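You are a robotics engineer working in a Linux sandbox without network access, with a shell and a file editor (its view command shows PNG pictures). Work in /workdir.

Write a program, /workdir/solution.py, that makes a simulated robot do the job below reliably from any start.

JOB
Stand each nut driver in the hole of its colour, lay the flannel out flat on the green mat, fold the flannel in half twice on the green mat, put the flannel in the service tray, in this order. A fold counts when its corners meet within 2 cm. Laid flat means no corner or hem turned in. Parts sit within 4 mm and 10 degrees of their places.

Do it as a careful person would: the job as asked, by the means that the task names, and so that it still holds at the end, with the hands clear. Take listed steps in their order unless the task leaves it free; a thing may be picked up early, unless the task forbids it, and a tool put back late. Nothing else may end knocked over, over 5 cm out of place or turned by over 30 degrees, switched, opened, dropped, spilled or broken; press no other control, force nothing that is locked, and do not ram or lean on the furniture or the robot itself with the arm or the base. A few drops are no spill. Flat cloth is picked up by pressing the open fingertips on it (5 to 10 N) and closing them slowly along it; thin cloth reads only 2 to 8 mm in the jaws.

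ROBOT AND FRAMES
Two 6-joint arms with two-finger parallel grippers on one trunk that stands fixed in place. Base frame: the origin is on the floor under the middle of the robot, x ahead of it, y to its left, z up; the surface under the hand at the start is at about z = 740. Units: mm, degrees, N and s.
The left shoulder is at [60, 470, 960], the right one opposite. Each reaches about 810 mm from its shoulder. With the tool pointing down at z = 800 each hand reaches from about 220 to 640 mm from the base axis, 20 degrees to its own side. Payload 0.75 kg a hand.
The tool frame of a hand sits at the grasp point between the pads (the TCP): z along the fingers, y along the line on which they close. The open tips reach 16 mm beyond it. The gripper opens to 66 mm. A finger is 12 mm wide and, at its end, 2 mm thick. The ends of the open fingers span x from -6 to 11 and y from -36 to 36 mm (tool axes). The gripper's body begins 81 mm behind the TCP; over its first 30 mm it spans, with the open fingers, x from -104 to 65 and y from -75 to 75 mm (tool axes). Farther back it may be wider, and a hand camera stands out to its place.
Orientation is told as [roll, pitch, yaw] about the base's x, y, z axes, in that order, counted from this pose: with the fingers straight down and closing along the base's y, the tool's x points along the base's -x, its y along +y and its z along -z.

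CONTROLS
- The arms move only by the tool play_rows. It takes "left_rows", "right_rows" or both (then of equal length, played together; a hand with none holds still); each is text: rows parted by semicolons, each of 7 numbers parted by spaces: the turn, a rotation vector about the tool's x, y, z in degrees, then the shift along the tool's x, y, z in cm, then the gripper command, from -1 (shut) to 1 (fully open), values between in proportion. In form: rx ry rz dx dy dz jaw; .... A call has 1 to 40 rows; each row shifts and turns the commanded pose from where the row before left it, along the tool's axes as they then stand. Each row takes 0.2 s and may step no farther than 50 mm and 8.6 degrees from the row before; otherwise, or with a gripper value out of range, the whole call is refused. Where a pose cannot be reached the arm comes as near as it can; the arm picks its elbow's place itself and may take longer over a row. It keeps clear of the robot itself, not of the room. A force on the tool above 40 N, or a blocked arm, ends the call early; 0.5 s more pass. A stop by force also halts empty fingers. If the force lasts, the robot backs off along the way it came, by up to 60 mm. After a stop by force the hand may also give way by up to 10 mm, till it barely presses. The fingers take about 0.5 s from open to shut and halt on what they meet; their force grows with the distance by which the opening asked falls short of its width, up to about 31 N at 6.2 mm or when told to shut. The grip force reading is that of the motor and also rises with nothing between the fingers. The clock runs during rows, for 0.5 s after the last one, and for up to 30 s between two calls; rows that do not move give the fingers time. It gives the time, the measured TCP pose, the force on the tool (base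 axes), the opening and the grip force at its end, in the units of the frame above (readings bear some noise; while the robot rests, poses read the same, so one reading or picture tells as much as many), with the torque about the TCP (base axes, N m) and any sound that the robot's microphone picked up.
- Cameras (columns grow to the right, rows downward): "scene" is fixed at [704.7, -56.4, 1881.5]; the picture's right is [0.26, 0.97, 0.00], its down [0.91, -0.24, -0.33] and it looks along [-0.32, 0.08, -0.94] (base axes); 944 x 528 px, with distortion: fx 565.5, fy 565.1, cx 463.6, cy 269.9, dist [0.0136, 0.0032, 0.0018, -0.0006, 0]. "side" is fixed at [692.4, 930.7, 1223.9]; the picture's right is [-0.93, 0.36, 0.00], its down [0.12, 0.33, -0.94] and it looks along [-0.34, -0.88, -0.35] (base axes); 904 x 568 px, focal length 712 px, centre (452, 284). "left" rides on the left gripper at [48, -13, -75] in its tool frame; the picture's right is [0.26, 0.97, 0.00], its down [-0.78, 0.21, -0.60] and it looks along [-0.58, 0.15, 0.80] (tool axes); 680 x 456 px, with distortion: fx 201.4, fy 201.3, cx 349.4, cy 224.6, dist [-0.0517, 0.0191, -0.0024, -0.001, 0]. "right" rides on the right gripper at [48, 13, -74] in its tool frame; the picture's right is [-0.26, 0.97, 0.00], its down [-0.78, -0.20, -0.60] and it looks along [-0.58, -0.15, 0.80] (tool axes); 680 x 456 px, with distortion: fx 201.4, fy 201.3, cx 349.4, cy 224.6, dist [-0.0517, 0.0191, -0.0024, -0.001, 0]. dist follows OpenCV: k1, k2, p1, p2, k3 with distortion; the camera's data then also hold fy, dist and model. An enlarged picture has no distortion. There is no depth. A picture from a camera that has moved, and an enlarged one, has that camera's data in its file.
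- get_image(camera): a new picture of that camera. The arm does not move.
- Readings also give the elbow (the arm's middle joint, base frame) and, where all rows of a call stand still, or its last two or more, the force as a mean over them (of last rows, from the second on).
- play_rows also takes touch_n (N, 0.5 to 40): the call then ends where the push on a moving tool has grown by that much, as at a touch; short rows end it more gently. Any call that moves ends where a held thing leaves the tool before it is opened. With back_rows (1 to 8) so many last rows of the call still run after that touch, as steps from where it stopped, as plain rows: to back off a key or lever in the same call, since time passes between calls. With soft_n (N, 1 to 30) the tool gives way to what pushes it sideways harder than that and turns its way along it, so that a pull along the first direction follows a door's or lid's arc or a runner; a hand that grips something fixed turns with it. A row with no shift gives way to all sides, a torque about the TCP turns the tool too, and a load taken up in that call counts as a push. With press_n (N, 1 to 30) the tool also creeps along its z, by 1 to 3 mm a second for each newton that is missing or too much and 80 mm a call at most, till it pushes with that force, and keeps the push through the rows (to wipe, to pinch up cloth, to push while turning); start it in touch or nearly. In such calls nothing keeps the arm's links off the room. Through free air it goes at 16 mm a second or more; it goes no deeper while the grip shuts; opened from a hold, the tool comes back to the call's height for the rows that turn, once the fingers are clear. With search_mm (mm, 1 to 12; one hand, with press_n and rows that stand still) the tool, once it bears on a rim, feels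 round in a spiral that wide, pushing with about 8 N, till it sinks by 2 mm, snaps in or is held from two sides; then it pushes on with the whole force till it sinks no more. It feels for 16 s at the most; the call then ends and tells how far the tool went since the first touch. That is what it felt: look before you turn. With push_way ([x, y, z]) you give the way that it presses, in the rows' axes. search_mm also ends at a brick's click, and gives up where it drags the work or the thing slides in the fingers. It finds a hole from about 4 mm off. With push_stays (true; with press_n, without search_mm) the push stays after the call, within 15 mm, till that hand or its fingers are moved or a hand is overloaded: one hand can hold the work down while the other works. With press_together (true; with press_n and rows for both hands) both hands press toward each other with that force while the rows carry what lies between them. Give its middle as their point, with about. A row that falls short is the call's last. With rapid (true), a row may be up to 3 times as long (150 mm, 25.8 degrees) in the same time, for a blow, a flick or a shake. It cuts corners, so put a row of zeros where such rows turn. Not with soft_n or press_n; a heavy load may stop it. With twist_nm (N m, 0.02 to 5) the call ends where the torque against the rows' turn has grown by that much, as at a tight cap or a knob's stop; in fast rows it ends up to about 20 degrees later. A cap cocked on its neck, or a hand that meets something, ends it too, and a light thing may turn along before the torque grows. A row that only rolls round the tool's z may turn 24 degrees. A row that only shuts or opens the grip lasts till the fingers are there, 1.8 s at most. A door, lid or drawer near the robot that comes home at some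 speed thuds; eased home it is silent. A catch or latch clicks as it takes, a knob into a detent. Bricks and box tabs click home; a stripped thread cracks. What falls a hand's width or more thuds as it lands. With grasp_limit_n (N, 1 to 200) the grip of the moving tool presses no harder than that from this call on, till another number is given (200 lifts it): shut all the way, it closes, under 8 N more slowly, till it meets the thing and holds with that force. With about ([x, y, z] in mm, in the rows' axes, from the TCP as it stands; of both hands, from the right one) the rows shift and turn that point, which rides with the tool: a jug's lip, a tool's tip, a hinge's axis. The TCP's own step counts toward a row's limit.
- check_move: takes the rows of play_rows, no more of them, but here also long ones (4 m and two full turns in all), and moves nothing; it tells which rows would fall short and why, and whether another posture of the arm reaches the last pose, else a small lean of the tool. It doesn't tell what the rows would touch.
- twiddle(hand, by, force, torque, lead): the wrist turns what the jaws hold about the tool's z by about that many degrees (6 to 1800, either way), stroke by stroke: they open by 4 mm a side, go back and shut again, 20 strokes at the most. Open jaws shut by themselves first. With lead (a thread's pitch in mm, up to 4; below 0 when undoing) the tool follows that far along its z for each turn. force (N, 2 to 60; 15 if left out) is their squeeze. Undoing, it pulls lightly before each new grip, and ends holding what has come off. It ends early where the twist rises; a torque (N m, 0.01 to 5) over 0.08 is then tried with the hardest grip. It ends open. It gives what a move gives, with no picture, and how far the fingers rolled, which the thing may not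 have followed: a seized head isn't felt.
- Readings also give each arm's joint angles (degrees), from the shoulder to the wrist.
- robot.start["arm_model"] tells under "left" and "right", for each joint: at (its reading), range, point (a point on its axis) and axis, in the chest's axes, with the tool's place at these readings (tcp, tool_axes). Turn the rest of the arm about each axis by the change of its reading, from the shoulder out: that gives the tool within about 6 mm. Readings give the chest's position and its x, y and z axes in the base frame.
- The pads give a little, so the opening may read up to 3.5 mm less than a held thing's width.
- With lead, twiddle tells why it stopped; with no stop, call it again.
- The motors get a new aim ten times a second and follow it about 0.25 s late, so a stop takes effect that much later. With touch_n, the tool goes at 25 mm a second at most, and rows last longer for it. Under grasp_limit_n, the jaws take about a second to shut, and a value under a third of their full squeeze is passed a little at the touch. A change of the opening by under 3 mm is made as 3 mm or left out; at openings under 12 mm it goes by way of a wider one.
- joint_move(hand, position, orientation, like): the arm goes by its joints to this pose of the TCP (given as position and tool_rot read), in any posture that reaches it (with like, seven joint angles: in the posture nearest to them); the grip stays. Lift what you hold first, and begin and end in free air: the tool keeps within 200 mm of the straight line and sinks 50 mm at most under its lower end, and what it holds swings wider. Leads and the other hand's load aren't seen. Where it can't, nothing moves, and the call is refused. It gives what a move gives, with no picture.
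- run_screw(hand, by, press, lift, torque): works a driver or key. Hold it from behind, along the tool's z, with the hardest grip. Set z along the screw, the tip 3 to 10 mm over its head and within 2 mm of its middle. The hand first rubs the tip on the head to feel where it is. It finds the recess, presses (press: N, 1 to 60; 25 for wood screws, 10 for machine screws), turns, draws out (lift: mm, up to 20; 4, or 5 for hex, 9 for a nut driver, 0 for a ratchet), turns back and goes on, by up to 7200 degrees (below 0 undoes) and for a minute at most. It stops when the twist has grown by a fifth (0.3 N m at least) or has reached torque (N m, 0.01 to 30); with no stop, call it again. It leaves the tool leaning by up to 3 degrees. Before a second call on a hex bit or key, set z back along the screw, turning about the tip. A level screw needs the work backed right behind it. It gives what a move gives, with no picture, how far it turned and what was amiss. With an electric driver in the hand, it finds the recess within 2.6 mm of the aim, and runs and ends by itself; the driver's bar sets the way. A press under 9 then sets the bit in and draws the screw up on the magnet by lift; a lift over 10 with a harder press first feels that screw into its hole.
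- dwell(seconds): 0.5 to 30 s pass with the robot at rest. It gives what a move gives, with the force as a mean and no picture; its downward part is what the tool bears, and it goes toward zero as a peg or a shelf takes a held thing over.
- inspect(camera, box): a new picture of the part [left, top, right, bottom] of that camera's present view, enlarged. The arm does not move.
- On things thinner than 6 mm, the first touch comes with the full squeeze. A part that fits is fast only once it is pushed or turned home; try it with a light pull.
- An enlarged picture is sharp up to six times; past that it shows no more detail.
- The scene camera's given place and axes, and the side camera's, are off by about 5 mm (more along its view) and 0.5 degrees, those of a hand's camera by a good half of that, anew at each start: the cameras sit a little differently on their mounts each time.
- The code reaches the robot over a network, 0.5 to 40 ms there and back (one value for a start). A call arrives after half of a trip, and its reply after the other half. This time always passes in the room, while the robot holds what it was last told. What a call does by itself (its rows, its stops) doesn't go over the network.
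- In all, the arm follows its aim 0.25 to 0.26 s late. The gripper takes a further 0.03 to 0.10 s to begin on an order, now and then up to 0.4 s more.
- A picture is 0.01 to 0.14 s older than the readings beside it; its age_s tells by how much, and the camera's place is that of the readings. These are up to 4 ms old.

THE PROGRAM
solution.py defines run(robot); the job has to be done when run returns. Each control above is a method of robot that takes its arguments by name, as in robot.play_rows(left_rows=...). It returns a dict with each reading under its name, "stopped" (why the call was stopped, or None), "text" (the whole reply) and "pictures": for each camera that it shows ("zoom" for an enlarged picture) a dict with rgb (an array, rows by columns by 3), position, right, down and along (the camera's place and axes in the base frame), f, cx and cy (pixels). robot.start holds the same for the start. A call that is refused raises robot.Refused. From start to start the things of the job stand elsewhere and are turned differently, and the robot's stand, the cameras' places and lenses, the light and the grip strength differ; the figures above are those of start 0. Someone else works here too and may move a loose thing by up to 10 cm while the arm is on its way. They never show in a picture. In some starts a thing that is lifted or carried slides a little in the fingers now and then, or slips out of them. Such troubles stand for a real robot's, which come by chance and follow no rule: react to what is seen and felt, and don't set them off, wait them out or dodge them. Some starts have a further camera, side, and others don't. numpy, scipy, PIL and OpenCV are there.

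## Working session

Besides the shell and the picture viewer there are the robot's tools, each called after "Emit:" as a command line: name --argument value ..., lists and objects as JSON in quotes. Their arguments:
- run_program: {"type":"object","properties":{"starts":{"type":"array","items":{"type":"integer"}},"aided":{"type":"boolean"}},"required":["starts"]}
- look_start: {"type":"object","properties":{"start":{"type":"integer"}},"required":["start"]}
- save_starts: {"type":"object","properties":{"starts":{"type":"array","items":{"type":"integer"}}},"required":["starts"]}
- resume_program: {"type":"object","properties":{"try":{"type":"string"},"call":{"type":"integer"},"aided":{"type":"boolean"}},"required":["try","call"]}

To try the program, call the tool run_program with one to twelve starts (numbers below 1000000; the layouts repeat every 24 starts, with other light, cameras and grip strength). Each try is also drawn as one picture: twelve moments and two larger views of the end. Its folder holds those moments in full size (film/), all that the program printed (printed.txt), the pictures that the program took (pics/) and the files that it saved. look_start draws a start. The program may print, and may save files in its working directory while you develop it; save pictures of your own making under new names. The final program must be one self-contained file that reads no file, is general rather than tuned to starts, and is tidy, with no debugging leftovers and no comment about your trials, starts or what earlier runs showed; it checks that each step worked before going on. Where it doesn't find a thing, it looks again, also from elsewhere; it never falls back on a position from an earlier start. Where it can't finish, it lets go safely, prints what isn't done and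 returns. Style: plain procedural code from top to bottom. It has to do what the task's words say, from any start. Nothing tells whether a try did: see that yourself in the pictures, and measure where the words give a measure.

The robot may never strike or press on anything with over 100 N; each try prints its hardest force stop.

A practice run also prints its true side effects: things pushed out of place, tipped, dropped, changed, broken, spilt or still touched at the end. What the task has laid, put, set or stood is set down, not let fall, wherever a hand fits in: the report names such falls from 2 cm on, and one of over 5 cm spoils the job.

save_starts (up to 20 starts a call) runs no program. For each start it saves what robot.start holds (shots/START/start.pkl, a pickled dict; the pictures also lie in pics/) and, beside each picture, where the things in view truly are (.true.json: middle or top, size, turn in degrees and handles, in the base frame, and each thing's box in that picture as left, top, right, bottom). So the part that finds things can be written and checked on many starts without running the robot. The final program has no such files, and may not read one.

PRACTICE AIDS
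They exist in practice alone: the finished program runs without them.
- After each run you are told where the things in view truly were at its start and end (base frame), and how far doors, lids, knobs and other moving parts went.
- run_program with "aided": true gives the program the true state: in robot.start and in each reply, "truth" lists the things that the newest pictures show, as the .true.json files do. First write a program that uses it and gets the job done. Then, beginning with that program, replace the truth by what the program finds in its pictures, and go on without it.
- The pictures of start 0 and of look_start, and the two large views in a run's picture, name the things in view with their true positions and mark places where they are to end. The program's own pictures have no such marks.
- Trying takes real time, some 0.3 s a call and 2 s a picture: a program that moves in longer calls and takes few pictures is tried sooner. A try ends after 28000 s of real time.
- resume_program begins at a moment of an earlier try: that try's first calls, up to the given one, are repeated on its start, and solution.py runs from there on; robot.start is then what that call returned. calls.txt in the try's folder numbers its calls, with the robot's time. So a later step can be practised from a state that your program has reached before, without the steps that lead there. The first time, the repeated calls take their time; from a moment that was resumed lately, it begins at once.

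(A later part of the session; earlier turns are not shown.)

```bash
cd /workdir; cat src/m_stowing.py src/z_run.py src/y_dev.py; cat src/h_cloth_sight.py
```

```text
# ---------------------------------------------------------------- putting the flannel in the tray

WALL = TRAY_INSIDE[0][1]  # the inside of the wall next to the mat, in the tray's y
TRAY_LANE = -160.0  # in the tray's x: where the hand keeps clear of the nut drivers


def last_fold(packet, expected):
    """The middle of the last fold, which lies opposite the striped hems, and the heading from those hems to it."""
    corners = oblong(packet)
    middles = (corners + np.roll(corners, -1, 0)) / 2
    ways, scores = unit(np.roll(middles, 2, 0) - middles), []
    for middle, way in zip(middles, ways):
        band = middle + np.arange(-60, 61, 4)[:, None, None] * across(way) + np.arange(12, 45, 2)[:, None] * way
        scores.append(value_at(packet, packet.stripes, band).max(1).mean() + 0.3 * way @ direction(expected))
    side = np.argmax(scores)
    log("striped", np.array(scores) * 10, "depth", length(middles[side - 2] - middles[side]))  # DEV
    return middles[side - 2], heading(ways[side])


def draw_on_to_wall():
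    """With the right hand, draw the flannel round by the fold that it holds, and leave that on the tray's wall."""
    start = to_frame(S.mat, aimed_at("right")[0])
    move("right", above_mat(from_frame(S.mat, start + [0, 25]), 55), tool_axes(S.mat[2]), step=10)
    for x, y, turn in ((50, 25, 30), (100, 55, 65), (125, 115, 105), (115, 200, 150), (85, 300, 180)):
        glide([{"right": above_mat(from_frame(S.mat, start + [x, y]), 55)}], {"right": S.mat[2] + turn}, 18)
    ends = np.linspace([TRAY_LANE + 5, WALL + 50, 50], [TRAY_LANE - 15, WALL - 25, 84], 26)
    ends = [above_mat(from_frame(S.tray, end[:2]), end[2]) for end in ends]
    end = next((end for end in ends if reaching("right", end, 90) is not None), ends[-1])
    log("wall end", to_frame(S.tray, end), end[2] - TABLE_Z)  # DEV
    lane = to_frame(S.tray, end)[0]
    glide([{"right": above_mat(from_frame(S.tray, [lane, WALL - back]), 58)} for back in (140, 40)] + [{"right": end}], step=18)
    settle(["right"], 4.0)
    gaps("wall", S.mat[2] - 90); zsnap(square_round(end, 130, TABLE_Z + 10))  # DEV
    leave_edge(["right"])


def draw_into_tray(packet, fold, way):
    """With the left hand, take the fold from the tray's wall, and draw the flannel on to the floor."""
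    spot = fold - min(32, to_frame(S.tray, fold)[1] - WALL - 8) * direction(way)
    if take_jutting_end("left", packet, spot, way, (16, 38), 58):
        for y, height, tilt in ((-70, 52, 45), (30, 50, 35), (65, 28, 30)):
            lead_edge({"left": from_frame(S.tray, [TRAY_LANE, y])}, S.tray[2] + 90, height, tilt)
            gaps("drag", way + 180); zsnap(square_round(aimed_at("left")[0], 150, TABLE_Z + 10))  # DEV
        leave_edge(["left"])


def slide_into_tray(packet, fold, way):
    """With the left hand, press on the fold that lies on the tray's floor, and slide the rest of the flannel in."""
    spot, end = fold - 24 * direction(way), from_frame(S.tray, [TRAY_LANE + 10, WALL + 232])
    plan = low_pose("left", [spot, end], way + 180, ground=TRAY_FLOOR_Z)
    log("slide in", to_frame(S.tray, spot), plan and plan.lean)  # DEV
    if plan is None:
        raise Trouble("the flannel on the tray's wall is out of reach")
    press_along(plan, packet, end - spot, wrap(S.tray[2] + 90 - way), 14.0)


def stow_flannel():
    """Draw the folded flannel into the tray by its last fold."""
    middle, way = S.mat[:2], S.mat[2] - 90
    for _ in range(12):
        packet = look_at_cloth(middle=middle)
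        fold, way = last_fold(packet, way)
        inside, turn = to_frame(S.tray, fold)[1] - WALL, wrap(S.mat[2] - 90 - way)
        log("PACKET", sides_of(oblong(packet))[:2], "fold at", to_frame(S.mat, fold), "way %.0f inside %.0f" % (way, inside)); save_state("packet%d" % S.count); gaps("look", way + 180)  # DEV
        if within(S.tray, TRAY_INSIDE, packet.outline, 3).all():
            topsnap(packet.middle, 130); zsnap(square_round(packet.middle, 130, TABLE_Z))  # DEV
            return check_fold(packet, way + 180, STRIP_DEPTH, PACKET_LENGTH)
        try:
            if inside > 46:
                slide_into_tray(packet, fold, way)
            elif inside > 14:
                draw_into_tray(packet, fold, way)
            elif abs(turn) > 20:
                turn = np.clip(turn, -120, 120)
                slide(packet, [packet.middle], from_frame(S.mat, [near_limit() + 120, -60]) - packet.middle, turn)
                way += turn
            else:
                take_at_edge(packet, STRIP_DEPTH / 2, -32)
                draw_on_to_wall()
                middle, way = from_frame(S.mat, [0, 200]), way + 180
        except Mishap as mishap:
            log("MISHAP stow", mishap)  # DEV
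            let_go(HANDS)
    raise Trouble("the folded flannel could not be brought into the tray")


# ---------------------------------------------------------------- the job

def clear_away():
    """Put down what is still held, and take the hands out of the way."""
    if min(S.opening.values()) == 0:
        put_down()
    park(HANDS, square_round(np.array([480.0, 0.0]), 300, TABLE_Z))


def run(robot):
    begin(robot)
    steps = [("finding the mat and the holes", survey), ("standing the nut drivers", stand_drivers),
             ("laying the flannel flat and folding it", fold_flannel), ("putting the flannel in the tray", stow_flannel)]
    try:
        while steps:
            steps[0][1]()
            save_state("after%d" % (4 - len(steps)))  # DEV
            steps.pop(0)
        print("Done.")
    except (Trouble, robot.Refused) as trouble:
        print("Not done: %s (%s)." % ("; ".join(name for name, _ in steps), trouble))
        import traceback; log(traceback.format_exc())  # DEV
        try:
            clear_away()
        except (Trouble, robot.Refused) as trouble:
            print("The hands could not be taken out of the way (%s)." % trouble)
#DEVFILE
np.set_printoptions(precision=1, suppress=True, linewidth=250)
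T0 = time.time(); S.debug = None; S.size = 0; S.cap = 2700
def log(*a):
    with open("log.txt", "a") as f: print(*a, file=f)
def report(hands, n, options, stopped):
    r = S.last
    log("[%4.0f %6.1f] n%d" % (time.time() - T0, r["t"], n), {k: v for k, v in options.items() if k != "push_way"} or "",
        *["| %s %s e%s q%s F%s w%.1f g%.0f" % (h[0], now_at(h)[0], now_at(h)[0] - aimed_at(h)[0], S.reading[h].round().astype(int), np.round(r[h + "_ft_force"]).astype(int), width(h), r[h + "_grasp_force"]) for h in hands], stopped or "")
    if stopped or "press_n" in options and any(length(now_at(h)[0] - aimed_at(h)[0]) > 22 for h in hands): log("      TEXT", " ".join(l for l in r["text"].split("\n") if not l.startswith(("left_", "right_", "chest", "t:")))[:500])
def save_state(name):
    pickle.dump({k: v for k, v in vars(S).items() if k not in ("robot",)}, open(name + ".pkl", "wb"))
    log("STATE", name, "t", S.last["t"])
def load_state(robot, path):
    vars(S).update(pickle.load(open(path, "rb"))); S.robot = robot; S.cap = 2700; S.misses = getattr(S, 'misses', {h: 0 for h in HANDS})
def keep(name, obj): pickle.dump(obj, open(name + ".pkl", "wb"))
def show(name, rgb): cv2.imwrite(name + ".jpg", np.clip(rgb, 0, 255).astype(np.uint8)[..., ::-1])


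def record(name, camera):
    S.count = getattr(S, "count", 0) + 1
    c = dict(camera); c["rgb"] = cv2.imencode(".jpg", camera["rgb"][..., ::-1], [cv2.IMWRITE_JPEG_QUALITY, 96])[1]
    keep("c%03d_%s" % (S.count, name), dict(camera=c, truth=getattr(S, "truth", None), tray=S.tray, mat=getattr(S, "mat", None), holes=S.holes,
         tool={h: now_at(h, TCP) for h in HANDS}, held=getattr(S, "held", None), t=S.last["t"]))
    log("   pic c%03d_%s" % (S.count, name))




def describe(cloth):
    t = [o for o in (S.truth or []) if o["name"] == "flannel" and "own_corners" in o]
    if t: log("TRUTH", np.array(t[0]["own_corners"]).astype(int).tolist(), {k: v for k, v in t[0].items() if k in ("lies_open", "top_z", "foot_top_z", "folds")})
    if cloth is None: return log("no cloth")
    log("cloth share %.2f" % cloth.share, [(*c.place.round().astype(int).tolist(), int(c.angle), round(float(c.likeness), 2)) for c in cloth.corners])
    im = cloth.view.copy(); cell = lambda p: tuple(int(round(v)) for v in ((np.asarray(p)[:2] - cloth.origin) / CLOTH_CELL)[::-1])
    for p in cloth.outline[::2]: cv2.circle(im, cell(p), 0, (255, 0, 255), -1)
    for c in cloth.corners:
        cv2.circle(im, cell(c.place), 4, (255, 255, 255), 1)
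        if c.likeness > 0.3: cv2.line(im, cell(c.place), cell(c.place + 40 * c.likeness * direction(c.long)), (0, 255, 255), 2)
    for k, p in enumerate(t[0]["own_corners"] if t else []): cv2.putText(im, str(k), tuple(np.add(cell(p), (-4, 4)).tolist()), 0, 0.45, (0, 0, 255), 2)
    show("v%03d" % S.count, im)
def snap(name="side"):
    try: r = S.robot.get_image(camera=name)
    except Exception as e: name = "scene"; r = S.robot.get_image(camera=name)
    show("s%03d_%.0f_%s" % (S.count, S.last["t"], name), r["pictures"][name]["rgb"])
    t = [o for o in (r.get("truth") or []) if o["name"] == "flannel" and "own_corners" in o]
    if t and 0: log("HANG", (max(now_at(h)[0][2] for h in HANDS if S.opening[h] == 0) - np.array(t[0]["own_corners"])[:, 2]).astype(int) if min(S.opening.values()) == 0 else "")
def true_corners():
    return np.array([o for o in S.truth if o["name"] == "flannel" and "own_corners" in o][0]["own_corners"], float)
def take_over(robot, path):
    load_state(robot, path); note(robot.start); S.goal = dict(S.reading)
    for h in HANDS:
        S.command[h] = read_pose(robot.start, h); S.opening[h] = 0.0 if width(h) < 12 else FULLY_OPEN; S.adrift[h] = True; S.lead[h] = np.zeros(6); anchor(h)
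def variant(first):
    import os
    k = max(int(n[:3]) for n in os.listdir('/workdir/runs') if n[:3].isdigit()); log("VARIANT", os.getcwd(), k, k - first)
    return k - first
def tell(tag):
    take_close_up("scene", mat_corners(70)); c = true_corners(); d = c[:, None] - c
    log("TRUTH", tag, c.astype(int).tolist(), "3d %.0f xy %.0f" % (length(d).max(), length(d[..., :2]).max()), [o["top_z"] for o in S.truth if o["name"] == "flannel"])
def zsnap(points):
    if 'side' not in S.robot.start['pictures'] and not getattr(S, 'side', False): return
    r = S.robot.get_image(camera="side")["pictures"]["side"]; p = project(r, points); c = p.mean(0); h = np.abs(p - c).max()
    z = S.robot.inspect(camera="side", box=[int(c[0] - h), int(c[1] - h * .6), int(c[0] + h), int(c[1] + h * .6)])
    show("h%03d_%.0f" % (S.count, S.last["t"]), z["pictures"]["zoom"]["rgb"])
def truth_now():
    S.truth = S.robot.get_image(camera="scene")["truth"]; return true_corners()
def tipsnap(hands=HANDS, half=45):
    for hand in hands:
        p, a = now_at(hand); cam = take_close_up(hand, p + np.array([[0, -half, -half], [0, half, -half], [0, half, half * .6], [0, -half, half * .6]]) @ a.T); show("h%03d_%s" % (S.count, hand), cam["rgb"])
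    c = truth_now(); log("TIPS", *[(c[np.argmin(length(c - now_at(h)[0] + [0, 0, -3]))] - now_at(h)[0]).astype(int) for h in hands], [width(h) for h in hands])
def topsnap(centre, half=115, z=748):
    cam = take_close_up("scene", square_round(centre, half, z)); show("h%03d_top" % S.count, top_view(cam, centre[:2], half, z, 0.4)[0]); log("TOP", S.count, centre, true_corners().astype(int).tolist())
def pairs(tag):
    c = true_corners(); d = c[:, None] - c; o = np.argsort(length(d[0])); p = [(0, o[1]), tuple(o[2:])]
    log("PAIRS", tag, *["3d %.0f xy %.0f" % (length(c[a] - c[b]), length((c[a] - c[b])[:2])) for a, b in p])
def gaps(tag, way, fold=None):
    """true corner offsets against the lowest corner, along `way` (toward the hems) and to the left of it"""
    c = truth_now(); a = direction(way); d = c[:, None] - c; rel = lambda p, q: np.r_[(p - q)[:2] @ a, (p - q)[:2] @ across(a), (p - q)[2]].round().astype(int).tolist()
    if fold:
        o = np.argsort(c[:, :2] @ across(a))[::-1]; ps = [sorted(p, key=lambda k: c[k, 2]) for p in (o[:2], o[2:])]
        log("GAPS1", tag, *[rel(c[t], c[b]) for b, t in ps], "3d %.0f" % max(length(c[t] - c[b]) for b, t in ps))
    else:
        b = np.argmin(c[:, 2]); log("GAPS2", tag, *[rel(c[(b + k) % 4], c[b]) for k in (1, 2, 3)], "3d %.0f xy %.0f" % (length(d).max(), length(d[..., :2]).max()))
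def corner_snaps(cloth, way):
    for side in (45, -45): topsnap(outermost(cloth, way + side) - 25 * direction(way + side), 60)
# ---------------------------------------------------------------- seeing the flannel

LONG_SIDE, SHORT_SIDE, HEM, STRIPE_PITCH, CLOTH_CELL = 392.0, 335.0, 17.0, 90.0, 1.5
DIAGONALS = (135, 225, 315, 45)  # toward the near left, near right, far right and far left corner


def cloth_in(camera, centre, half, z):
    """The flannel in a top view: its mask, its outline and where its red stripes are, or None."""
    view, places, valid = top_view(camera, centre, half, z, CLOTH_CELL)
    warmth = (view[..., 0] - view[..., 2]) / (view.sum(-1) + 20)
    on_mat = within(S.mat, (-MAT_HALF, MAT_HALF), places, -4)
    in_tray = within(S.tray, TRAY_OUTSIDE, places, 12)
    yellow = (view[..., 1] - view[..., 2]) / (view.sum(-1) + 20)
    sure = valid & (warmth > 0.18) & (yellow > 0.15)
    if sure.sum() < 500:
        return None
    usual, usual_yellow = np.median(warmth[sure]), np.median(yellow[sure])
    stripes = (warmth > 0.9 * usual) & (tint(view)[..., 0] > np.median(tint(view)[sure, 0]) + 0.28)
    coloured = np.where(in_tray, (yellow > usual_yellow * np.maximum(0.52, 0.84 * warmth / usual)) & (warmth > 0.42 * usual),
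                        (yellow > 0.68 * usual_yellow) & (warmth > 0.7 * usual) | stripes)
    coloured = np.where(on_mat, warmth > 0.45 * usual, coloured) & valid
    coloured = cv2.morphologyEx(coloured.astype(np.uint8), cv2.MORPH_OPEN, np.ones((3, 3), np.uint8))
    mask = coloured | in_tray & cv2.morphologyEx(coloured, cv2.MORPH_CLOSE, np.ones((1, 13), np.uint8))
    mask = cv2.morphologyEx(mask, cv2.MORPH_CLOSE, cv2.getStructuringElement(cv2.MORPH_ELLIPSE, (7, 7)))
    contour = max(cv2.findContours(mask, cv2.RETR_EXTERNAL, cv2.CHAIN_APPROX_NONE)[0], key=cv2.contourArea, default=None)
    if contour is None or cv2.contourArea(contour) * CLOTH_CELL ** 2 < 6000:
        return None
    mask = cv2.drawContours(np.zeros_like(mask), [contour], 0, 1, -1)
    outline = ndimage.gaussian_filter1d(places[contour[:, 0, 1], contour[:, 0, 0]], 1.0, 0, mode="wrap")
    ground = (mask == 0) & ((view[..., 1] > 1.12 * view[..., 0]) | (warmth > 0.06) & ~on_mat)
    cloth = SimpleNamespace(centre=centre, origin=places[0, 0], outline=evenly(outline, 2.0), mask=mask.astype(np.float32),
                            ground=ground.astype(np.float32), coloured=coloured.astype(np.float32),
                            view=view,  # DEV
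                            depth=cv2.distanceTransform(mask, cv2.DIST_L2, 5) * CLOTH_CELL - CLOTH_CELL / 2,
                            stripes=(stripes & (mask | coloured & on_mat)).astype(np.float32),
                            share=mask.sum() * CLOTH_CELL ** 2 / (LONG_SIDE * SHORT_SIDE), middle=places[mask > 0].mean(0))
    cloth.corners = sharp_corners(cloth)
    return cloth


def value_at(cloth, layer, places):
    places = np.asarray(places, float)
    cells = ((places[..., :2] - cloth.origin) / CLOTH_CELL)[..., ::-1]
    return sample(layer, cells.reshape(-1, 1, 2)).reshape(places.shape[:-1])


def evenly(outline, step):
    """A closed outline with its points evenly spaced, going anticlockwise."""
    closed = np.vstack([outline, outline[:1]])
    if np.sum(closed[:-1, 0] * closed[1:, 1] - closed[1:, 0] * closed[:-1, 1]) < 0:
        closed = closed[::-1]
    run = np.r_[0, np.cumsum(length(np.diff(closed, axis=0)))]
    return np.stack([np.interp(np.arange(0, run[-1], step), run, closed[:, i]) for i in (0, 1)], -1)


def sharp_corners(cloth):
    """The points of the outline that jut out, each matched with the looks of a true corner."""
    outline = cloth.outline
    ahead, behind = (unit(np.roll(outline, shift, 0) - outline) for shift in (-12, 12))
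    angles = np.degrees(np.arctan2(ahead[:, 0] * behind[:, 1] - ahead[:, 1] * behind[:, 0], np.sum(ahead * behind, 1))) % 360
    peaks = np.flatnonzero((angles == ndimage.minimum_filter1d(angles, 17, mode="wrap")) & (angles < 145))
    return [match_corner(cloth, outline[i], heading(ahead[i]) + angles[i] / 2, angles[i]) for i in peaks]


def match_corner(cloth, place, inward, angle):
    """Fit two square edges, with a stripe beside the short one; `long` is the long one's heading."""
    steps = np.arange(4.0, 35.0, 5.0)
    row = lambda offset: np.stack([np.full(len(steps), offset), steps], -1)
    inside, outside = (np.vstack([row(offset), row(offset)[:, ::-1]]) for offset in (3.0, -3.0))
    places = place + np.stack(np.mgrid[-6:7:1.5, -6:7:1.5], -1).reshape(-1, 1, 2)
    best = SimpleNamespace(place=place, inward=inward, angle=angle, long=inward, likeness=0.0)
    for turn in np.arange(-20, 21, 4):
        for side in (-1, 1):
            axes = np.array([direction(inward + turn + 45 * side), direction(inward + turn - 45 * side)])
            seen = lambda layer, points: value_at(cloth, layer, places + points @ axes).mean(1)
            stripe = np.max([seen(cloth.stripes, row(offset)) for offset in HEM + np.array([-3, 0, 3])], 0)
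            likeness = (seen(cloth.mask, inside) * (1 - seen(cloth.mask, outside))) ** 2 * (0.3 + 0.7 * stripe)
            if likeness.max() > max(best.likeness, 0.2):
                fitted = places[likeness > likeness.max() - 0.02, 0].mean(0)
                best = SimpleNamespace(place=fitted, inward=inward + turn, angle=angle, long=inward + turn + 45 * side,
                                       likeness=likeness.max())
    return best


def near_grips(cloth):
    """For each hand, the outermost spot where the side that faces the robot runs straight across the stripes."""
    slopes = np.gradient(ndimage.gaussian_filter(cloth.stripes, 1.5))
    along = S.mat[2] - 90 + wrap(np.angle(np.sum((slopes[0] + 1j * slopes[1]) ** 2), True) / 2 - S.mat[2] + 90, 180)
    chords = np.roll(cloth.outline, -7, 0) - cloth.outline
    before, after = np.roll(unit(chords), 7, 0), unit(chords)
    local = to_frame(np.array([0, 0, along]), cloth.outline)
    allowed = np.full(len(local), 24.0)
    for corner in cloth.corners:
        if corner.likeness > 0.6 and abs(wrap(corner.long - along, 180)) < 40:
            allowed[length(cloth.outline - corner.place) < 24] = 42.0
    straight = np.minimum(before @ direction(along), after @ direction(along)) > np.cos(np.radians(allowed))
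    if abs(wrap(along - S.mat[2] + 90)) > 40 or straight.sum() < 80:
        return {}
    spots = np.flatnonzero(straight & (np.abs(local[:, 1] - np.median(local[straight, 1])) < 20 + allowed))
    grips = {}
    for hand, sign, inset in zip(HANDS, (-1, 1), (4, 7)):
        i = (spots[np.argmax(sign * local[spots, 0])] - sign * inset) % len(local)
        inner = cloth.outline[(i - 18 * sign) % len(local)]
        beyond = np.max(sign * (local[local[:, 1] < local[i, 1] + 70, 0] - local[i, 0]))
        grips[hand] = SimpleNamespace(place=cloth.outline[i], index=i, beyond=beyond,
                                      inward=wrap(heading(sign * (cloth.outline[i] - inner)) + 90))
    return grips


def side_is_straight(cloth, grips):
    """Whether the flannel lies broad, and its outline runs fairly straight from one grip to the other."""
    left, right = grips["left"], grips["right"]
    arc = np.roll(cloth.outline, -left.index, 0)[:(right.index - left.index) % len(cloth.outline) + 1]
    chord = right.place - left.place
    return cloth.share > 0.42 and length(chord) > 235 and np.abs((arc - left.place) @ across(unit(chord))).max() < 28


def sides_of(corners):
    return length(np.roll(corners, -1, 0) - corners)


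def outermost(cloth, way):
    """The corner of the outline that lies farthest along a heading."""
    place = cloth.outline[np.argmax(cloth.outline @ direction(way))]
    seen = min(cloth.corners, key=lambda corner: length(corner.place - place), default=None)
    return seen.place if seen and seen.likeness > 0.6 and length(seen.place - place) < 6 else place


def squareness(cloth):
    """The heading nearest to the mat's along which the sides of an oblong outline run."""
    sides = np.roll(cloth.outline, -10, 0) - cloth.outline
    return S.mat[2] + np.angle(np.sum(np.exp(4j * (np.arctan2(sides[:, 1], sides[:, 0]) - np.radians(S.mat[2])))), True) / 4


def four_corners(cloth):
    """The corners of an outline, anticlockwise from the one nearest the mat's near left."""
    return np.array([outermost(cloth, squareness(cloth) + way) for way in DIAGONALS])


def oblong(cloth):
    """The same corners, but of the oblong that fits the sides best."""
    frame = np.array([0, 0, squareness(cloth)])
    local = to_frame(frame, cloth.outline)
    runs = unit(np.roll(local, -5, 0) - np.roll(local, 5, 0)) @ direction(np.array([270, 0, 90, 180]))
    near, right, far, left = (np.median(local[run > 0.9 * run.max(), i % 2]) for i, run in enumerate(runs.T))
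    return from_frame(frame, [[near, left], [near, right], [far, right], [far, left]])


def stray_stripes(cloth, way):
    """Where stripes lie that belong to a corner turned back, with the striped hem farthest along a heading."""
    places = cloth.origin + CLOTH_CELL * np.argwhere(cloth.stripes * cloth.depth > 4)
    from_hem = np.max(oblong(cloth) @ direction(way)) - places @ direction(way)
    stray = places[np.abs(wrap(from_hem - HEM, STRIPE_PITCH)) > 21]
    log("STRAY", len(stray))  # DEV
    return stray if len(stray) > 20 else stray[:0]


def unevenness(cloth):
    """Below 1 where the flannel lies with a long edge toward the robot, and no corner or hem turned in."""
    corners = four_corners(cloth)
    lack = np.tile([LONG_SIDE, SHORT_SIDE], 2) - sides_of(corners)
    dent = max(cv2.pointPolygonTest(corners.astype(np.float32), tuple(point), True) for point in cloth.outline)
    likeness = [max((each.likeness for each in cloth.corners if length(each.place - corner) < 10), default=0) for corner in corners]
    log("flat?", lack, "dent %.1f" % dent, np.array(likeness) * 10, "share %.3f" % cloth.share, to_frame(S.mat, corners).astype(int).tolist())  # DEV
    return max(lack.max() / 16, dent / 14, (1 - cloth.share) / 0.025, (1 - min(likeness)) / 0.55)


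def cloth_on_table(middle=None):
    """The flannel as seen from above, in a field round the mat or round another middle."""
    middle = S.mat[:2] if middle is None else middle
    return cloth_in(take_close_up("scene", mat_corners(90) + at_height(middle - S.mat[:2], 0)), middle, MAT_HALF + 130, TABLE_Z + 3)


def look_at_cloth(hands=HANDS, middle=None):
    """Move these hands out of the way and look at the flannel from above."""
    park(hands, mat_corners(10) if middle is None else np.vstack([mat_corners(10), tray_corners()]))
    cloth = cloth_on_table(middle)
    describe(cloth)  # DEV
    if time.time() - T0 > S.cap: raise Trouble('time')  # DEV
    if cloth is None:
        raise Trouble("the flannel is not to be seen")
    return cloth


def lies_as_before(cloth):
    """Whether no part of the flannel has come on to ground that was bare."""
    now = cloth_on_table(cloth.centre)
    bare = ndimage.binary_erosion(cloth.ground, iterations=5)
    if now is not None and np.sum(now.mask[bare]) * CLOTH_CELL ** 2 >= 1500: log("MOVED", np.sum(now.mask[bare]) * CLOTH_CELL ** 2)  # DEV
    return now is not None and np.sum(now.mask[bare]) * CLOTH_CELL ** 2 < 1500
```

```bash
cd /workdir; cat src/k_spreading.py
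```

```text
# ---------------------------------------------------------------- spreading the flannel
# Hung from a corner, the flannel has a stretch of its far hem level, next to the far end of a long edge.
# Stretched between these two, it hangs flat, with the other long edge free.

HANGING_Z = 1390.0
FLAP = 36.0  # how far a held edge lies beyond the fingertips when it is put down
HANG = SHORT_SIDE - FLAP  # from the fingertips down to the free edge, held by a long edge


def take_corner(cloth, useless):
    """With the right hand, pinch the flannel where it looks most like a true corner, but not near a useless place."""
    failed = []
    for _ in range(5):
        plans = []
        for corner in cloth.corners + [SimpleNamespace(place=cloth.middle, likeness=-0.5)]:
            plan = plan_pinch("right", cloth, corner.place, failed)
            if plan:
                worth = corner.likeness + length(corner.place - cloth.middle) / 800 - plan.cost / 100
                plans.append((worth - (useless is not None and length(plan.spot - useless) < 110), plan))
        if not plans:
            break
        log("take worth %.2f cost %.0f" % (max(w for w, _ in plans), max(plans, key=lambda rated: rated[0])[1].cost))  # DEV
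        plan = max(plans, key=lambda rated: rated[0])[1]
        if pinch(plan, cloth, 75.0 if cloth.share < 0.35 else 35.0):
            return
        let_go(["right"])
        cloth, failed = look_at_cloth(), failed + [plan.yaw]
    raise Mishap("the right hand could not pinch the flannel")


def hanging_spot():
    """A spot well inside the mat over which both hands can work."""
    local = np.stack(np.mgrid[-110:1:10, -110:201:10], -1).reshape(-1, 2)
    spots = from_frame(S.mat, local)
    return spots[np.argmin(distance_from("right", spots) + 3 * (distance_from("left", spots) - 720).clip(0)
                           + 2 * (330 - spots[:, 0]).clip(0) + (local - [-20, 0]) ** 2 @ [0.01, 0.004])]


def pointing(hand, place, lean, twist):
    """The posture at a place with the fingers leaning away from the shoulder, or None."""
    options = postures(hand, place, tool_axes(bearing(hand, place), lean) @ about_z(-twist), TIP, 1)
    return next((q for q in options if abs(q[3]) < 90 and q[2] > 28), None)


def roll_to(hand, angle):
    """Turn the wrist's last joint, and let the flannel come to rest."""
    q = np.r_[S.goal[hand][:5], angle]
    carry({hand: list(np.linspace(S.goal[hand], q, int(abs(angle - S.goal[hand][5]) / 8) + 2)) + [q] * 4})


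def sight_hem(stands, steepest):
    """Look from both stands of the left hand for the best spot on a level hem; None unless it is seen twice."""
    top, cameras, found = now_at("right")[0], [take_picture("left")], None
    facing = bearing("left", top)
    for _ in range(4):
        stands.reverse()
        follow({"left": line("left", S.goal["left"], *tool_pose("left", stands[0], TIP), step=20) + [stands[0]]})
        cameras.append(take_picture("left"))
        spots = [spot for spot in hem_spots(sorted(cameras[-2:], key=lambda camera: camera["position"][2]), top, facing)
                 if spot.slope < steepest and abs(spot.slant) < 35 and spot.contrast > 0.4 and 285 < spot.depth < 395]
        before, found = found, min(spots, key=lambda spot: spot.depth + spot.slope + 0.2 * abs(spot.slant), default=None)
        if found is None:
            return None
        log("hem", found.place, "depth %.0f slope %.0f slant %.0f contrast %.1f" % (found.depth, found.slope, found.slant, found.contrast))  # DEV
        if before and min(length(spot.place - before.place) for spot in spots) < 5:
            return found
    return None


def grip_hem(spot):
    """From below, get the left hand's fingers round a hanging hem and shut them; returns whether they hold it."""
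    forward = at_height(direction(bearing("left", spot.place)), 0)
    options = (pointing("left", spot.place + 8 * (forward + UP), lean, 90) for lean in range(135, 109, -5))
    q = next((q for q in options if q is not None), None)
    if q is None:
        return False
    place, axes = tool_pose("left", q, TIP)
    before = line("left", q, place - 65 * axes[:, 2])[-1]
    follow({"left": swing("left", S.goal["left"], before)}, 44.0)
    settle(["left"], 2.0)
    move("left", place, axes, step=14)
    set_opening(["left"], 0.0, 3)
    move("left", place - 45 * forward, step=14)
    log("HELD hem", holds_cloth("left"), width("left"), "lean %.0f" % np.degrees(np.arccos(-axes[2, 2]))); snap(); take_picture("left")  # DEV
    return holds_cloth("left")


def catch_hem():
    """Hang the flannel from the right hand and turn it till the left hand can take its level hem."""
    spot = hanging_spot()
    top, facing = at_height(spot, HANGING_Z), bearing("left", spot)
    roll = 160.0 * np.sign(S.goal["right"][5])
    glide([{"right": above_mat(aimed_at("right")[0], 200)}, {"right": top}], {"right": bearing("right", spot) - 0.9 * roll})
    stands = [pointing("left", at_height(spot - 200 * direction(facing), HANGING_Z - depth), 97, 0) for depth in (400, 350)]
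    travel("left", stands[0], FULLY_OPEN, 930)
    settle(["left"], 4.0)
    for turn, share in enumerate(np.r_[1:-1.1:-0.25, -0.6:1.1:0.4]):
        roll_to("right", share * roll)
        hem = sight_hem(stands, 12 if turn < 9 else 22)
        if hem and grip_hem(hem):
            return True
        if hem:
            move("left", aimed_at("left")[0] - at_height(50 * direction(facing), 30), opening=FULLY_OPEN)
            follow({"left": swing("left", S.goal["left"], stands[0])})
    snap()  # DEV
    return False


def trail_out():
    """Draw the flannel that hangs from the right hand along the mat, so that its lowest corner lies bare; returns where it lets go."""
    park(["left"], mat_corners(10))
    start, end = from_frame(S.mat, [[-20, 130], [-40, -170]])
    start = end + unit(start - end) * min(300, 300 - (distance_from("right", start) - 640))
    glide([{"right": above_mat(start, 500)}, {"right": above_mat(0.8 * start + 0.2 * end, 420)}, {"right": above_mat(end, 130)}])
    let_go(["right"])
    return end


def farthest_left(height, side):
    """How far along the mat the left hand can carry the flannel at a height."""
    xs = np.arange(-200.0, 241.0, 4.0)
    reached = distance_from("left", from_frame(S.mat, np.c_[xs, np.full(len(xs), side)])) < reach_at("left", height)
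    return xs[reached].max(initial=xs[0])


def home_side():
    """How far left on the mat the flannel is to lie: the more so, the farther the mat is from the left shoulder."""
    return np.interp(distance_from("left", S.mat), [720, 860], [196, 222])


def near_limit():
    """How near the robot an edge may lie on the mat and still be taken."""
    return max(-188.0, 238 - S.mat[0])


def lay_away(span, side, height=HANG + 16):
    """Lay the flannel that hangs roughly by a long edge down away from the robot, so that its free edge lies nearest."""
    start = max(230 - S.mat[0], -205)
    while farthest_left(110, side) < start + 225:
        side += 5
    run = min(290.0, farthest_left(110, side) - start)
    station = lambda x, height: abreast(from_frame(S.mat, [start + x, side]), span, height)
    glide([station(10, height + 40), station(0, height)])
    set_opening(HANDS, 0.0, 4)
    glide([station(200, height - 100)], step=36)
    glide([station(run, 110)], step=18)
    let_go(HANDS)


def open_up(cloth, useless):
    """Get a long edge of the flannel to lie on the near side of the mat; failing that, returns where the useless grip lies."""
    take_corner(cloth, useless)
    if not catch_hem():
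        return trail_out()
    end = abreast(from_frame(S.mat, [-100, home_side() - 35]), 290, 390)
    halfway = {hand: (aimed_at(hand)[0] + end[hand]) / 2 for hand in HANDS}
    halfway["right"] += 60 * unit(halfway["right"] - halfway["left"])
    glide([halfway, end])
    span = stretch() - 6
    lay_away(span, home_side() - 18 + min(span - 382, 0), HANG)
    return None


def plan_hem_grip(hand, grip):
    """How to sweep up an edge that lies on the mat, a little askew if the reach needs that; None if out of reach."""
    if to_frame(S.mat, grip.place)[0] < 9 - MAT_HALF[0]:
        return None
    ways = grip.inward + np.array([0, 8, 16, 24, -10])
    return next(filter(None, (plan_sweep(hand, grip.place, way, facing(hand, grip.place, way + 90)) for way in ways)), None)


def handy_place(hand, grip):
    """Where a spot on the near side of the flannel has to lie for a hand to take it."""
    x, y = max(280 - S.mat[0], -181), to_frame(S.mat, grip.place)[1]
    if hand == "left":
        y = min(home_side() - grip.beyond, 200)
        while y < 199 and distance_from(hand, from_frame(S.mat, [x, y])) > 670:
            y += 2
    return from_frame(S.mat, [x, y])


def take_near_side(cloth):
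    """Slide the ends of the near side to where the hands can take them, and take them; returns the grips and their plans."""
    for _ in range(6):
        grips = near_grips(cloth)
        if not grips:
            break
        plans = [plan_hem_grip(hand, grips[hand]) for hand in HANDS]
        if all(plans) and sweep(plans, cloth):
            return grips, plans
        if not all(plans):
            hand = HANDS[bool(plans[0])]
            place = grips[hand].place
            slide(cloth, place + np.arange(40, 200, 5)[:, None] * unit(cloth.middle - place), handy_place(hand, grips[hand]) - place)
        cloth = look_at_cloth()
    raise Mishap("the near side of the flannel is out of reach")


def lift_edge(cloth):
    """Take the near side by its ends and stretch it in the air along the mat; returns the span, and where the left hand is."""
    grips, plans = take_near_side(cloth)
    side = home_side() - grips["left"].beyond
    hang_up(from_frame(S.mat, [-90, side]), HANG + 62, {plan.hand: S.mat[2] + plan.yaw - plan.inward for plan in plans})
    return stretch(), side


def lay_out(span, side):
    """Lay the flannel that hangs by a long edge flat toward the robot, till that edge falls open over the table's."""
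    station = lambda x, height: abreast(from_frame(S.mat, [x, side]), span, height)
    run = HANG + 45
    far = min(near_limit() - 50 + FLAP + run, farthest_left(HANG + 25, side))
    near = max(far - run, 212 - S.mat[0])
    log("LAY OUT far %.0f near %.0f short %.0f" % (far, near, near - far + run))  # DEV
    glide([station(far, HANG + 44)])
    settle(HANDS, 5.0)
    glide([station(far - 5, HANG + 18), station(far - 45, HANG - 14)], step=18)
    glide([station(near + 55, 62)], step=18)
    lead_edge(station(near, 0), S.mat[2] + 180, 19, 0)
    leave_edge()


def shift_on_to_mat(cloth, depth):
    """The least shift that brings the flannel wholly on to the mat. Its near edge may hang over the table's."""
    corners = to_frame(S.mat, four_corners(cloth))
    if corners[:2, 0].min() < -MAT_HALF[0] - 12:
        corners[:2, 0] = corners[2:, 0] - depth
    low, high = np.array([near_limit(), 3 - MAT_HALF[1]]), MAT_HALF - 3
    return about_z(S.mat[2])[:2, :2] @ np.clip(0, low - corners.min(0), high - corners.max(0))


def slide_flat(cloth, shift):
    """Slide the flannel from as near its leading side as a hand reaches; returns how it then lies."""
    slide(cloth, cloth.middle + np.arange(130, -1, -10)[:, None] * unit(shift), shift)
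    return look_at_cloth()


def slide_on_to_mat(cloth, depth):
    """Slide the flannel that lies flat and this deep wholly on to the mat; returns how it then lies."""
    for _ in range(3):
        shift = shift_on_to_mat(cloth, depth)
        if length(shift) < 6:
            break
        cloth = slide_flat(cloth, shift + 5 * unit(shift))
    return cloth


def smooth_out(cloth):
    """Slide the flannel that has been laid out on to the mat, and flatten its corners; returns how it then lies."""
    cloth = slide_on_to_mat(cloth, SHORT_SIDE)
    if cloth.share > 0.93 and unevenness(cloth) > 0.7:
        for corner, way in zip(oblong(cloth), squareness(cloth) + np.array(DIAGONALS)):
            lack = (corner - outermost(cloth, way)) @ direction(way)
            log("corner lack %.0f" % lack)  # DEV
            if 10 < lack < 38:
                comb(corner - (2 * lack + 18) * direction(way), way, 1)
        cloth = look_at_cloth()
    if 0.7 < unevenness(cloth) < 1.8:
        for way in DIAGONALS[:2]:
            pat_corner(cloth, S.mat[2] + way, 1)
        cloth = look_at_cloth()
    return cloth


def spread_flannel(folded):
    """Get the flannel flat on the mat, a long edge toward the robot; returns how it lies."""
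    laid_out, layings, useless = False, 0, None
    for _ in range(30):
        cloth = look_at_cloth()
        save_state("round%d" % S.count)  # DEV
        if laid_out and cloth.share > 0.6 or unevenness(cloth) < 1.8:
            cloth = smooth_out(cloth)
            if unevenness(cloth) < 1 and length(shift_on_to_mat(cloth, SHORT_SIDE)) < 10:
                return cloth
        try:
            grips = near_grips(cloth)
            log("GRIPS", [(g.place, int(g.inward), int(g.beyond)) for g in grips.values()], grips and side_is_straight(cloth, grips))  # DEV
            if layings < 5 and not folded and grips and side_is_straight(cloth, grips):
                # A hem that is turned under comes out only when it hangs free, so the edges take turns.
                laid_out = not laid_out and length(grips["left"].place - grips["right"].place) > LONG_SIDE - 77
                layings += 1
                log("DO", "lay_out" if laid_out else "lay_away")  # DEV
                (lay_out if laid_out else lay_away)(*lift_edge(cloth))
            else:
                laid_out, layings, folded = False, 0, False
                log("DO open_up")  # DEV
                useless = open_up(cloth, useless)
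        except Mishap as mishap:
            log("MISHAP", mishap)  # DEV
            laid_out = False
            put_down()
    raise Trouble("the flannel could not be laid flat")
```

```bash
cd /workdir; cat src/d_motion.py; cat dev/build.py; cat dev/fl.sh dev/cc.py
```

```text
# ---------------------------------------------------------------- moving the arms
# The joints stick: each comes to rest short of its command. So the command leads the wanted
# angle in the direction of travel, by a lag that is learned on the way.

USUAL_LAG = np.array([[-0.25, -1.0, -0.7, -0.5, -0.35, -0.6], [0.25, 0.3, 0.7, 0.5, 0.35, 0.6]])
GRIPPER_CORNERS = np.array([[x, side * y, z] for side in (-1, 1) for x, y, z in (
    (5, 36, 16), (14, 38, -15), (22, 42, -45), (65, 45, -81), (0, 75, -81), (0, 75, -92), (-104, 25, -81), (-55, 0, -70))], float)
GRIPPER_FACES = ConvexHull(GRIPPER_CORNERS).equations
TRAVEL_Z = 915.0


def read_pose(reply, hand):
    axes = Rotation.from_euler("xyz", reply[hand + "_tool_rot"], degrees=True).as_matrix() @ FINGERS_DOWN
    return np.array(reply[hand + "_position"], float), axes


def note(reply):
    S.last = reply
    for hand in HANDS:
        rounded = np.delete(reply[hand + "_joint angles"], 2) * JOINT_SIGN[hand]
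        S.reading[hand] = solve_near(hand, *read_pose(reply, hand), rounded, TCP, 3.0, AS_READ)


def forget_calibration():
    S.model = {hand: np.zeros(11) for hand in HANDS}
    S.mount = {name: np.zeros(6) for name in HANDS + ("scene",)}
    S.holes = {}


def begin(robot):
    S.robot, S.reading, S.tray, S.standing, S.lying = robot, {}, None, set(), {}
    forget_calibration()
    note(robot.start)
    S.goal = dict(S.reading)
    S.command = {hand: read_pose(robot.start, hand) for hand in HANDS}
    S.lead = {hand: np.zeros(6) for hand in HANDS}
    S.lag = {hand: USUAL_LAG.copy() for hand in HANDS}
    S.opening = {hand: FULLY_OPEN for hand in HANDS}
    S.adrift = {hand: True for hand in HANDS}
    S.misses = {hand: 0 for hand in HANDS}
    S.lens = {"scene": robot.start["pictures"]["scene"]}
    for hand in HANDS:
        place, axes = S.command[hand]
        S.lens[hand] = shifted(robot.start["pictures"][hand], axes.T, -axes.T @ place)


def width(hand):
    return S.last[hand + "_width"]


def now_at(hand, point=TIP):
    return tool_pose(hand, S.reading[hand], point)


def aimed_at(hand, point=TIP):
    return tool_pose(hand, S.goal[hand], point)


def go_by_joints(hand, q):
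    """Command joint angles outright, which needs no straight path; returns whether that worked."""
    place, axes = tool_pose(hand, q, TCP, AS_READ)
    angles = Rotation.from_matrix(axes @ FINGERS_DOWN).as_euler("xyz", degrees=True)
    try:
        note(S.robot.joint_move(hand=hand, position=place.tolist(), orientation=angles.tolist(),
                                like=np.insert(q * JOINT_SIGN[hand], 2, 0.0).tolist()))
    except S.robot.Refused as refusal:
        log("joint move refused", refusal)  # DEV
        return False
    S.command[hand], S.adrift[hand] = (place, axes), bool(S.last["stopped"])
    report([hand], 0, {"joints": 1}, S.last["stopped"])  # DEV
    return not S.adrift[hand]


def bulge(hand, q):
    """How far the fingertips stray from the straight line when the joints go to these angles."""
    ends = [tool_pose(hand, angles, TIP)[0] for angles in (S.reading[hand], q, (S.reading[hand] + q) / 2)]
    return length(ends[2] - (ends[0] + ends[1]) / 2)


def rows_for(commands, openings):
    """Rows of text, the pose that each leaves commanded and the command that each belongs to."""
    rows, poses, sources = {hand: [] for hand in commands}, {hand: [S.command[hand]] for hand in commands}, []
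    for i in range(len(next(iter(commands.values())))):
        aims = {hand: tool_pose(hand, commands[hand][i], TCP, AS_READ) for hand in commands}
        moves = {hand: (aims[hand][0] - poses[hand][-1][0], turn_of(poses[hand][-1][1].T @ aims[hand][1]))
                 for hand in commands}
        parts = max(int(max(length(shift) / 49.5, length(turn) / 8.5)) + 1 for shift, turn in moves.values())
        sources += [i] * parts
        for hand, (shift, turn) in moves.items():
            for _ in range(parts):
                place, axes = poses[hand][-1]
                jaw = 2 * openings[hand][i] / FULLY_OPEN - 1
                rows[hand].append(" ".join("%.4f" % v for v in (*turn / parts, *axes.T @ shift / parts / 10, jaw)))
                poses[hand].append((place + shift / parts, axes @ turned(turn / parts)))
    return rows, poses, sources


def play(commands, openings, **options):
    """Play commanded joint angles as rows; returns why the robot stopped early, or None."""
    rows, poses, sources = rows_for(commands, openings)
    for first in range(0, len(sources), 40):
        note(S.robot.play_rows(**{hand + "_rows": "; ".join(rows[hand][first:first + 40]) for hand in rows}, **options))
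        stopped, short = S.last["stopped"], re.search(r"row (\d+):.*short", S.last["text"])
        for hand in commands:
            S.command[hand] = poses[hand][min(first + 40, len(sources))]
            S.opening[hand] = openings[hand][-1]
        report(commands, len(sources), options, stopped or (short and "fell short"))  # DEV
        if short and not stopped:
            i = sources[first + int(short.group(1)) - 1]
            if "body" not in S.last["text"] and all(
                    bulge(hand, commands[hand][i]) < 15 and go_by_joints(hand, commands[hand][i]) for hand in commands):
                rest = [{hand: values[hand][i + 1:] for hand in commands} for values in (commands, openings)]
                return play(*rest, **options)
            stopped = "out of reach"
        if not stopped and "press_n" not in options and any(
                length(read_pose(S.last, hand)[0] - S.command[hand][0]) > 50 for hand in commands):
            stopped = "far from its command"
            log("FAR FROM COMMAND")  # DEV
        if stopped or "press_n" in options:
            for hand in commands:
                axes = S.command[hand][1]
                S.goal[hand] = S.reading[hand]
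                place, read_axes = tool_pose(hand, S.goal[hand] + S.lead[hand], TCP, AS_READ)
                S.command[hand] = (place, axes if length(turn_of(axes.T @ read_axes)) < 3 else read_axes)
                S.adrift[hand] = True
        if stopped:
            return stopped
    return None


def follow(paths, opening=None, **options):
    """Move through joint angles, one row each, the hands together."""
    count = max(len(path) for path in paths.values())
    commands, openings = {}, {}
    for hand, path in paths.items():
        commands[hand] = []
        for q in list(path) + [path[-1]] * (count - len(path)):
            if np.abs(q - S.goal[hand]).max() > 1e-6:
                S.lead[hand] = np.clip(S.lead[hand] + 8 * (q - S.goal[hand]), *S.lag[hand])
            S.goal[hand] = q
            commands[hand].append(q + S.lead[hand])
        openings[hand] = np.broadcast_to(S.opening[hand] if opening is None else opening, count)
    return play(commands, openings, **options)


def anchor(hand):
    """In free air, set the command afresh after a stop has left it unknown."""
    q = S.reading[hand]
    if S.adrift[hand] and go_by_joints(hand, q + S.lead[hand]):
        S.goal[hand] = q


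def settle(hands, tolerance=2.0, point=TIP):
    """In free air, nudge the joints that are off until the tool has come to where it is wanted."""
    for turn in range(4):
        commands = {}
        for hand in hands:
            if np.abs(S.goal[hand] - S.reading[hand]).max() > 3:
                S.goal[hand] = solve_near(hand, *aimed_at(hand, point), S.reading[hand], point)
            miss, lead, lag = S.goal[hand] - S.reading[hand], S.lead[hand], S.lag[hand]
            pushing = np.array([lead <= lag[0] + 1e-6, lead >= lag[1] - 1e-6])
            if turn == 0 and not S.adrift[hand]:
                lag[:] = np.sort(np.clip(lag + 0.4 * miss * pushing, USUAL_LAG - 1.2, USUAL_LAG + 1.2), 0)
            place = now_at(hand, point)[0]
            if length(place - aimed_at(hand, point)[0]) > tolerance:
                _, _, spins, points = arm_chain(hand, S.reading[hand])
                matters = np.radians(np.abs(miss)) * length(np.cross(spins, place - points)) > 0.4 * tolerance
                middle, half = lag.mean(0), 0.4 * (lag[1] - lag[0])
                nudged = np.where(miss > 0, np.maximum(lead + 0.8 * miss, middle + half),
                                  np.minimum(lead + 0.8 * miss, middle - half))
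                S.lead[hand] = np.where(matters, nudged, lead)
                if matters.any():
                    commands[hand] = [S.goal[hand] + S.lead[hand]]
        if not commands or play(commands, {hand: [S.opening[hand]] for hand in commands}):
            return


def line(hand, start, place, axes=None, point=TIP, step=36.0, count=None):
    """Joint angles along a straight line from those at `start`."""
    from_place, from_axes = tool_pose(hand, start, point)
    turn = np.zeros(3) if axes is None else turn_of(from_axes.T @ axes)
    count = count or int(max(length(place - from_place) / step, length(turn) / 6.5)) + 1
    path = [start]
    for share in np.arange(1, count + 1) / count:
        aim = from_place + share * (place - from_place)
        path.append(solve_near(hand, aim, from_axes @ turned(share * turn), path[-1], point))
    return path[1:]


def move(hand, place, axes=None, point=TIP, step=36.0, opening=None, **options):
    return follow({hand: line(hand, S.goal[hand], place, axes, point, step)}, opening, **options)


def headroom(hand, q, load=(), ground=830.0):
    """How far the gripper and its load are above the ground and the things that stand on it."""
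    points, as_read = (place + np.vstack([GRIPPER_CORNERS, *load]) @ axes.T
                       for place, axes in (tool_pose(hand, q), tool_pose(hand, q, TCP, AS_READ)))
    tops = np.where(np.minimum(points[:, 0], as_read[:, 0]) < 182, 864.0, ground)
    if S.holes:
        if ground > 730:
            tops[within(S.tray, TRAY_OUTSIDE, points, 60 if ground > 785 else 0)] = 778.0
        elif not within(S.tray, TRAY_INSIDE, tool_pose(hand, q, TIP)[0], -20):
            tops[within(S.tray, TRAY_OUTSIDE, points)] = 765.0
        tops[within(S.tray, ((-25, -165), (25, 165)), points, 15)] = RAIL_Z + 8
        for colour in S.standing:
            tops[length(points[:, :2] - S.holes[colour]) < 42] = 888.0
    return (points[:, 2] - tops).min()


def arms_apart(hand, q):
    """The width of the widest upright gap between this arm and the other one as it stands."""
    ways, spread = direction(np.arange(0, 360, 10.0)), []
    for arm, angles in ((hand, q), (other_hand(hand), S.reading[other_hand(hand)])):
        place, axes, _, joints = arm_chain(arm, angles)
        spread.append(((place + GRIPPER_CORNERS @ axes.T)[:, :2] @ ways, joints[:, :2] @ ways))
    return np.max(np.minimum(spread[0][0].min(0), spread[0][1].min(0) - 45) - np.maximum(spread[1][0].max(0), spread[1][1].max(0) + 45))


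def swing(hand, start, end, load=(), spare=20.0, step=40.0):
    """Joint angles from one posture to another, raised where the gripper would come too low."""
    poses = [tool_pose(hand, start + share * (end - start)) for share in np.linspace(0, 1, 13)]
    count = int(12 * max(max(length(b[0] - a[0]) / step, length(turn_of(a[1].T @ b[1])) / 7.0)
                         for a, b in zip(poses, poses[1:]))) + 1
    count = max(count, int(np.abs(end - start).max() / 9) + 1)
    path = start + np.linspace(0, 1, count + 1)[:, None] * (end - start)
    for _ in range(3):
        lack = np.array([max(0.0, spare - headroom(hand, q, load)) for q in path])
        lack[[0, -1]] = 0
        if lack.max() < 2:
            break
        rows = np.arange(len(path))
        lift = np.max(lack[:, None] - 15.0 * np.abs(rows[:, None] - rows), 0).clip(0)
        for i in rows[1:-1]:
            place, axes = tool_pose(hand, path[i])
            path[i] = solve_near(hand, place + lift[i] * UP, axes, path[i], TCP, 1.5)
    return list(path[1:])


def rise(hand, start, z):
    """Joint angles that take the fingertips straight up to a height, if they are lower."""
    tip = tool_pose(hand, start, TIP)[0]
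    return line(hand, start, at_height(tip, z)) if tip[2] < z - 2 else [start]


def travel(hand, end, opening=None, floor=TRAVEL_Z):
    """Take an empty hand up, across and down to a posture."""
    for attempt in range(3):
        up = rise(hand, S.goal[hand], floor + 60 * attempt)
        down = rise(hand, end, floor + 60 * attempt)[::-1]
        if S.adrift[hand]:
            follow({hand: up})
            anchor(hand)
            up = [S.goal[hand]]
        if attempt == 2 and go_by_joints(hand, down[0]):
            S.goal[hand], up = down[0], down[:1]
        stopped = follow({hand: up + swing(hand, up[-1], down[0]) + down[1:] + [end]}, opening)
        if not stopped:
            if np.abs(S.reading[hand] - end).max() > 12 and bulge(hand, end) < 25:
                go_by_joints(hand, end + S.lead[hand])
            return
    raise Trouble("the %s arm was stopped on its way: %s" % (hand, stopped))


def nearest_posture(hand, options):
    return min(options, key=lambda q: np.abs(q - S.goal[hand]).sum())


def set_opening(hands, opening, rows=2, **options):
    return follow({hand: [S.goal[hand]] * rows for hand in hands}, opening, **options)


def parking(hand, region):
    """A posture near the shoulder in which the hand hides nothing of a region from above."""
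    outline = cv2.convexHull(project(camera_at("scene"), region).astype(np.float32))
    for inward in (0, 25, 50, 75):
        yaw = -inward if hand == "left" else inward
        place = at_height(SHOULDER[hand][:2] + 190 * direction(yaw), 990)
        q = nearest_posture(hand, postures(hand, place, tool_axes(yaw)))
        position, axes = tool_pose(hand, q)
        pixels = project(camera_at("scene"), position + GRIPPER_CORNERS @ axes.T)
        if all(cv2.pointPolygonTest(outline, tuple(pixel), True) < -4 for pixel in pixels):
            break
    return q


def park(hands, region):
    for hand in hands:
        q = parking(hand, region)
        if np.abs(q - S.goal[hand]).max() > 3:
            travel(hand, q)


def mat_corners(margin=0.0):
    return at_height(from_frame(S.mat, (MAT_HALF + margin) * np.array([[-1, -1], [1, -1], [1, 1], [-1, 1]])), TABLE_Z)


def tray_corners(margin=0.0):
    (x0, y0), (x1, y1) = np.add(TRAY_OUTSIDE, [[-margin], [margin]])
    return at_height(from_frame(S.tray, [[x0, y0], [x1, y0], [x1, y1], [x0, y1]]), TRAY_FLOOR_Z)


import glob,sys,re
# build.py [main.py] -> dev build ; build.py final -> final build
final=len(sys.argv)>1 and sys.argv[1]=='final'
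main='/workdir/src/z_run.py' if final or len(sys.argv)<2 else sys.argv[1]
out=''
for f in sorted(glob.glob('/workdir/src/[a-y]_*.py'))+[main]:
    t=open(f).read()
    if final:
        if t.startswith('#DEVFILE'): continue
        t=''.join(l for l in t.splitlines(True) if not l.rstrip().endswith('# DEV'))
    out+=t.strip('\n')+'\n\n\n'
out=out.rstrip()+'\n'
compile(out,'solution.py','exec'); open('/workdir/solution.py','w').write(out); print(len(out.splitlines()),'lines')
#!/bin/bash
# fl.sh RUNNO starts... : short fold and stow log
r=$1; shift
for s in "$@"; do echo "== $s"; grep -a "^GAPS\|^FOLDED\|^EDGE\|^PACKET\|^far edge\|^MISHAP fold\|^MISHAP stow\|CLOSE STOP\|^HELD fold\|^slide\|passed its\|short$\|^MOVED\|Error\|^Trouble\|^STATE flat\|^STATE after\|FAR FROM\|SWEEP MISS\|^wall end" /workdir/runs/${r}_start$s/log.txt | sed 's/^\[ *[0-9]* *\([0-9]*\).*fell short/short@\1/; s/^\[ *[0-9]* *\([0-9]*\).*passed its.*/FORCE@\1/; s/^ *TEXT.*//; s/array//g; s/np.float64//g; s/\(\.[0-9]\)[0-9]*/\1/g; s/  */ /g' | cut -c1-130; done
# cc.py cols w RUN_start:n,n,n ... : saved close-ups as they were taken
exec(open('/workdir/dev/lib.py').read())
cols,w=int(sys.argv[1]),int(sys.argv[2]); ims=[]
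for a in sys.argv[3:]:
    r,ns=a.split(':'); d='/workdir/runs/%s_start%s/'%tuple(r.split('_'))
    for n in ns.split(','):
        for f in glob.glob(d+'c%03d_*.pkl'%int(n)):
            c=pickle.load(open(f,'rb'))['camera']; i=cv2.imdecode(c['rgb'],1)[...,::-1]; ims.append((i,r[4:]+' '+os.path.basename(f)[:9]))
montage([i for i,_ in ims],cols,w,labels=[l for _,l in ims])
```

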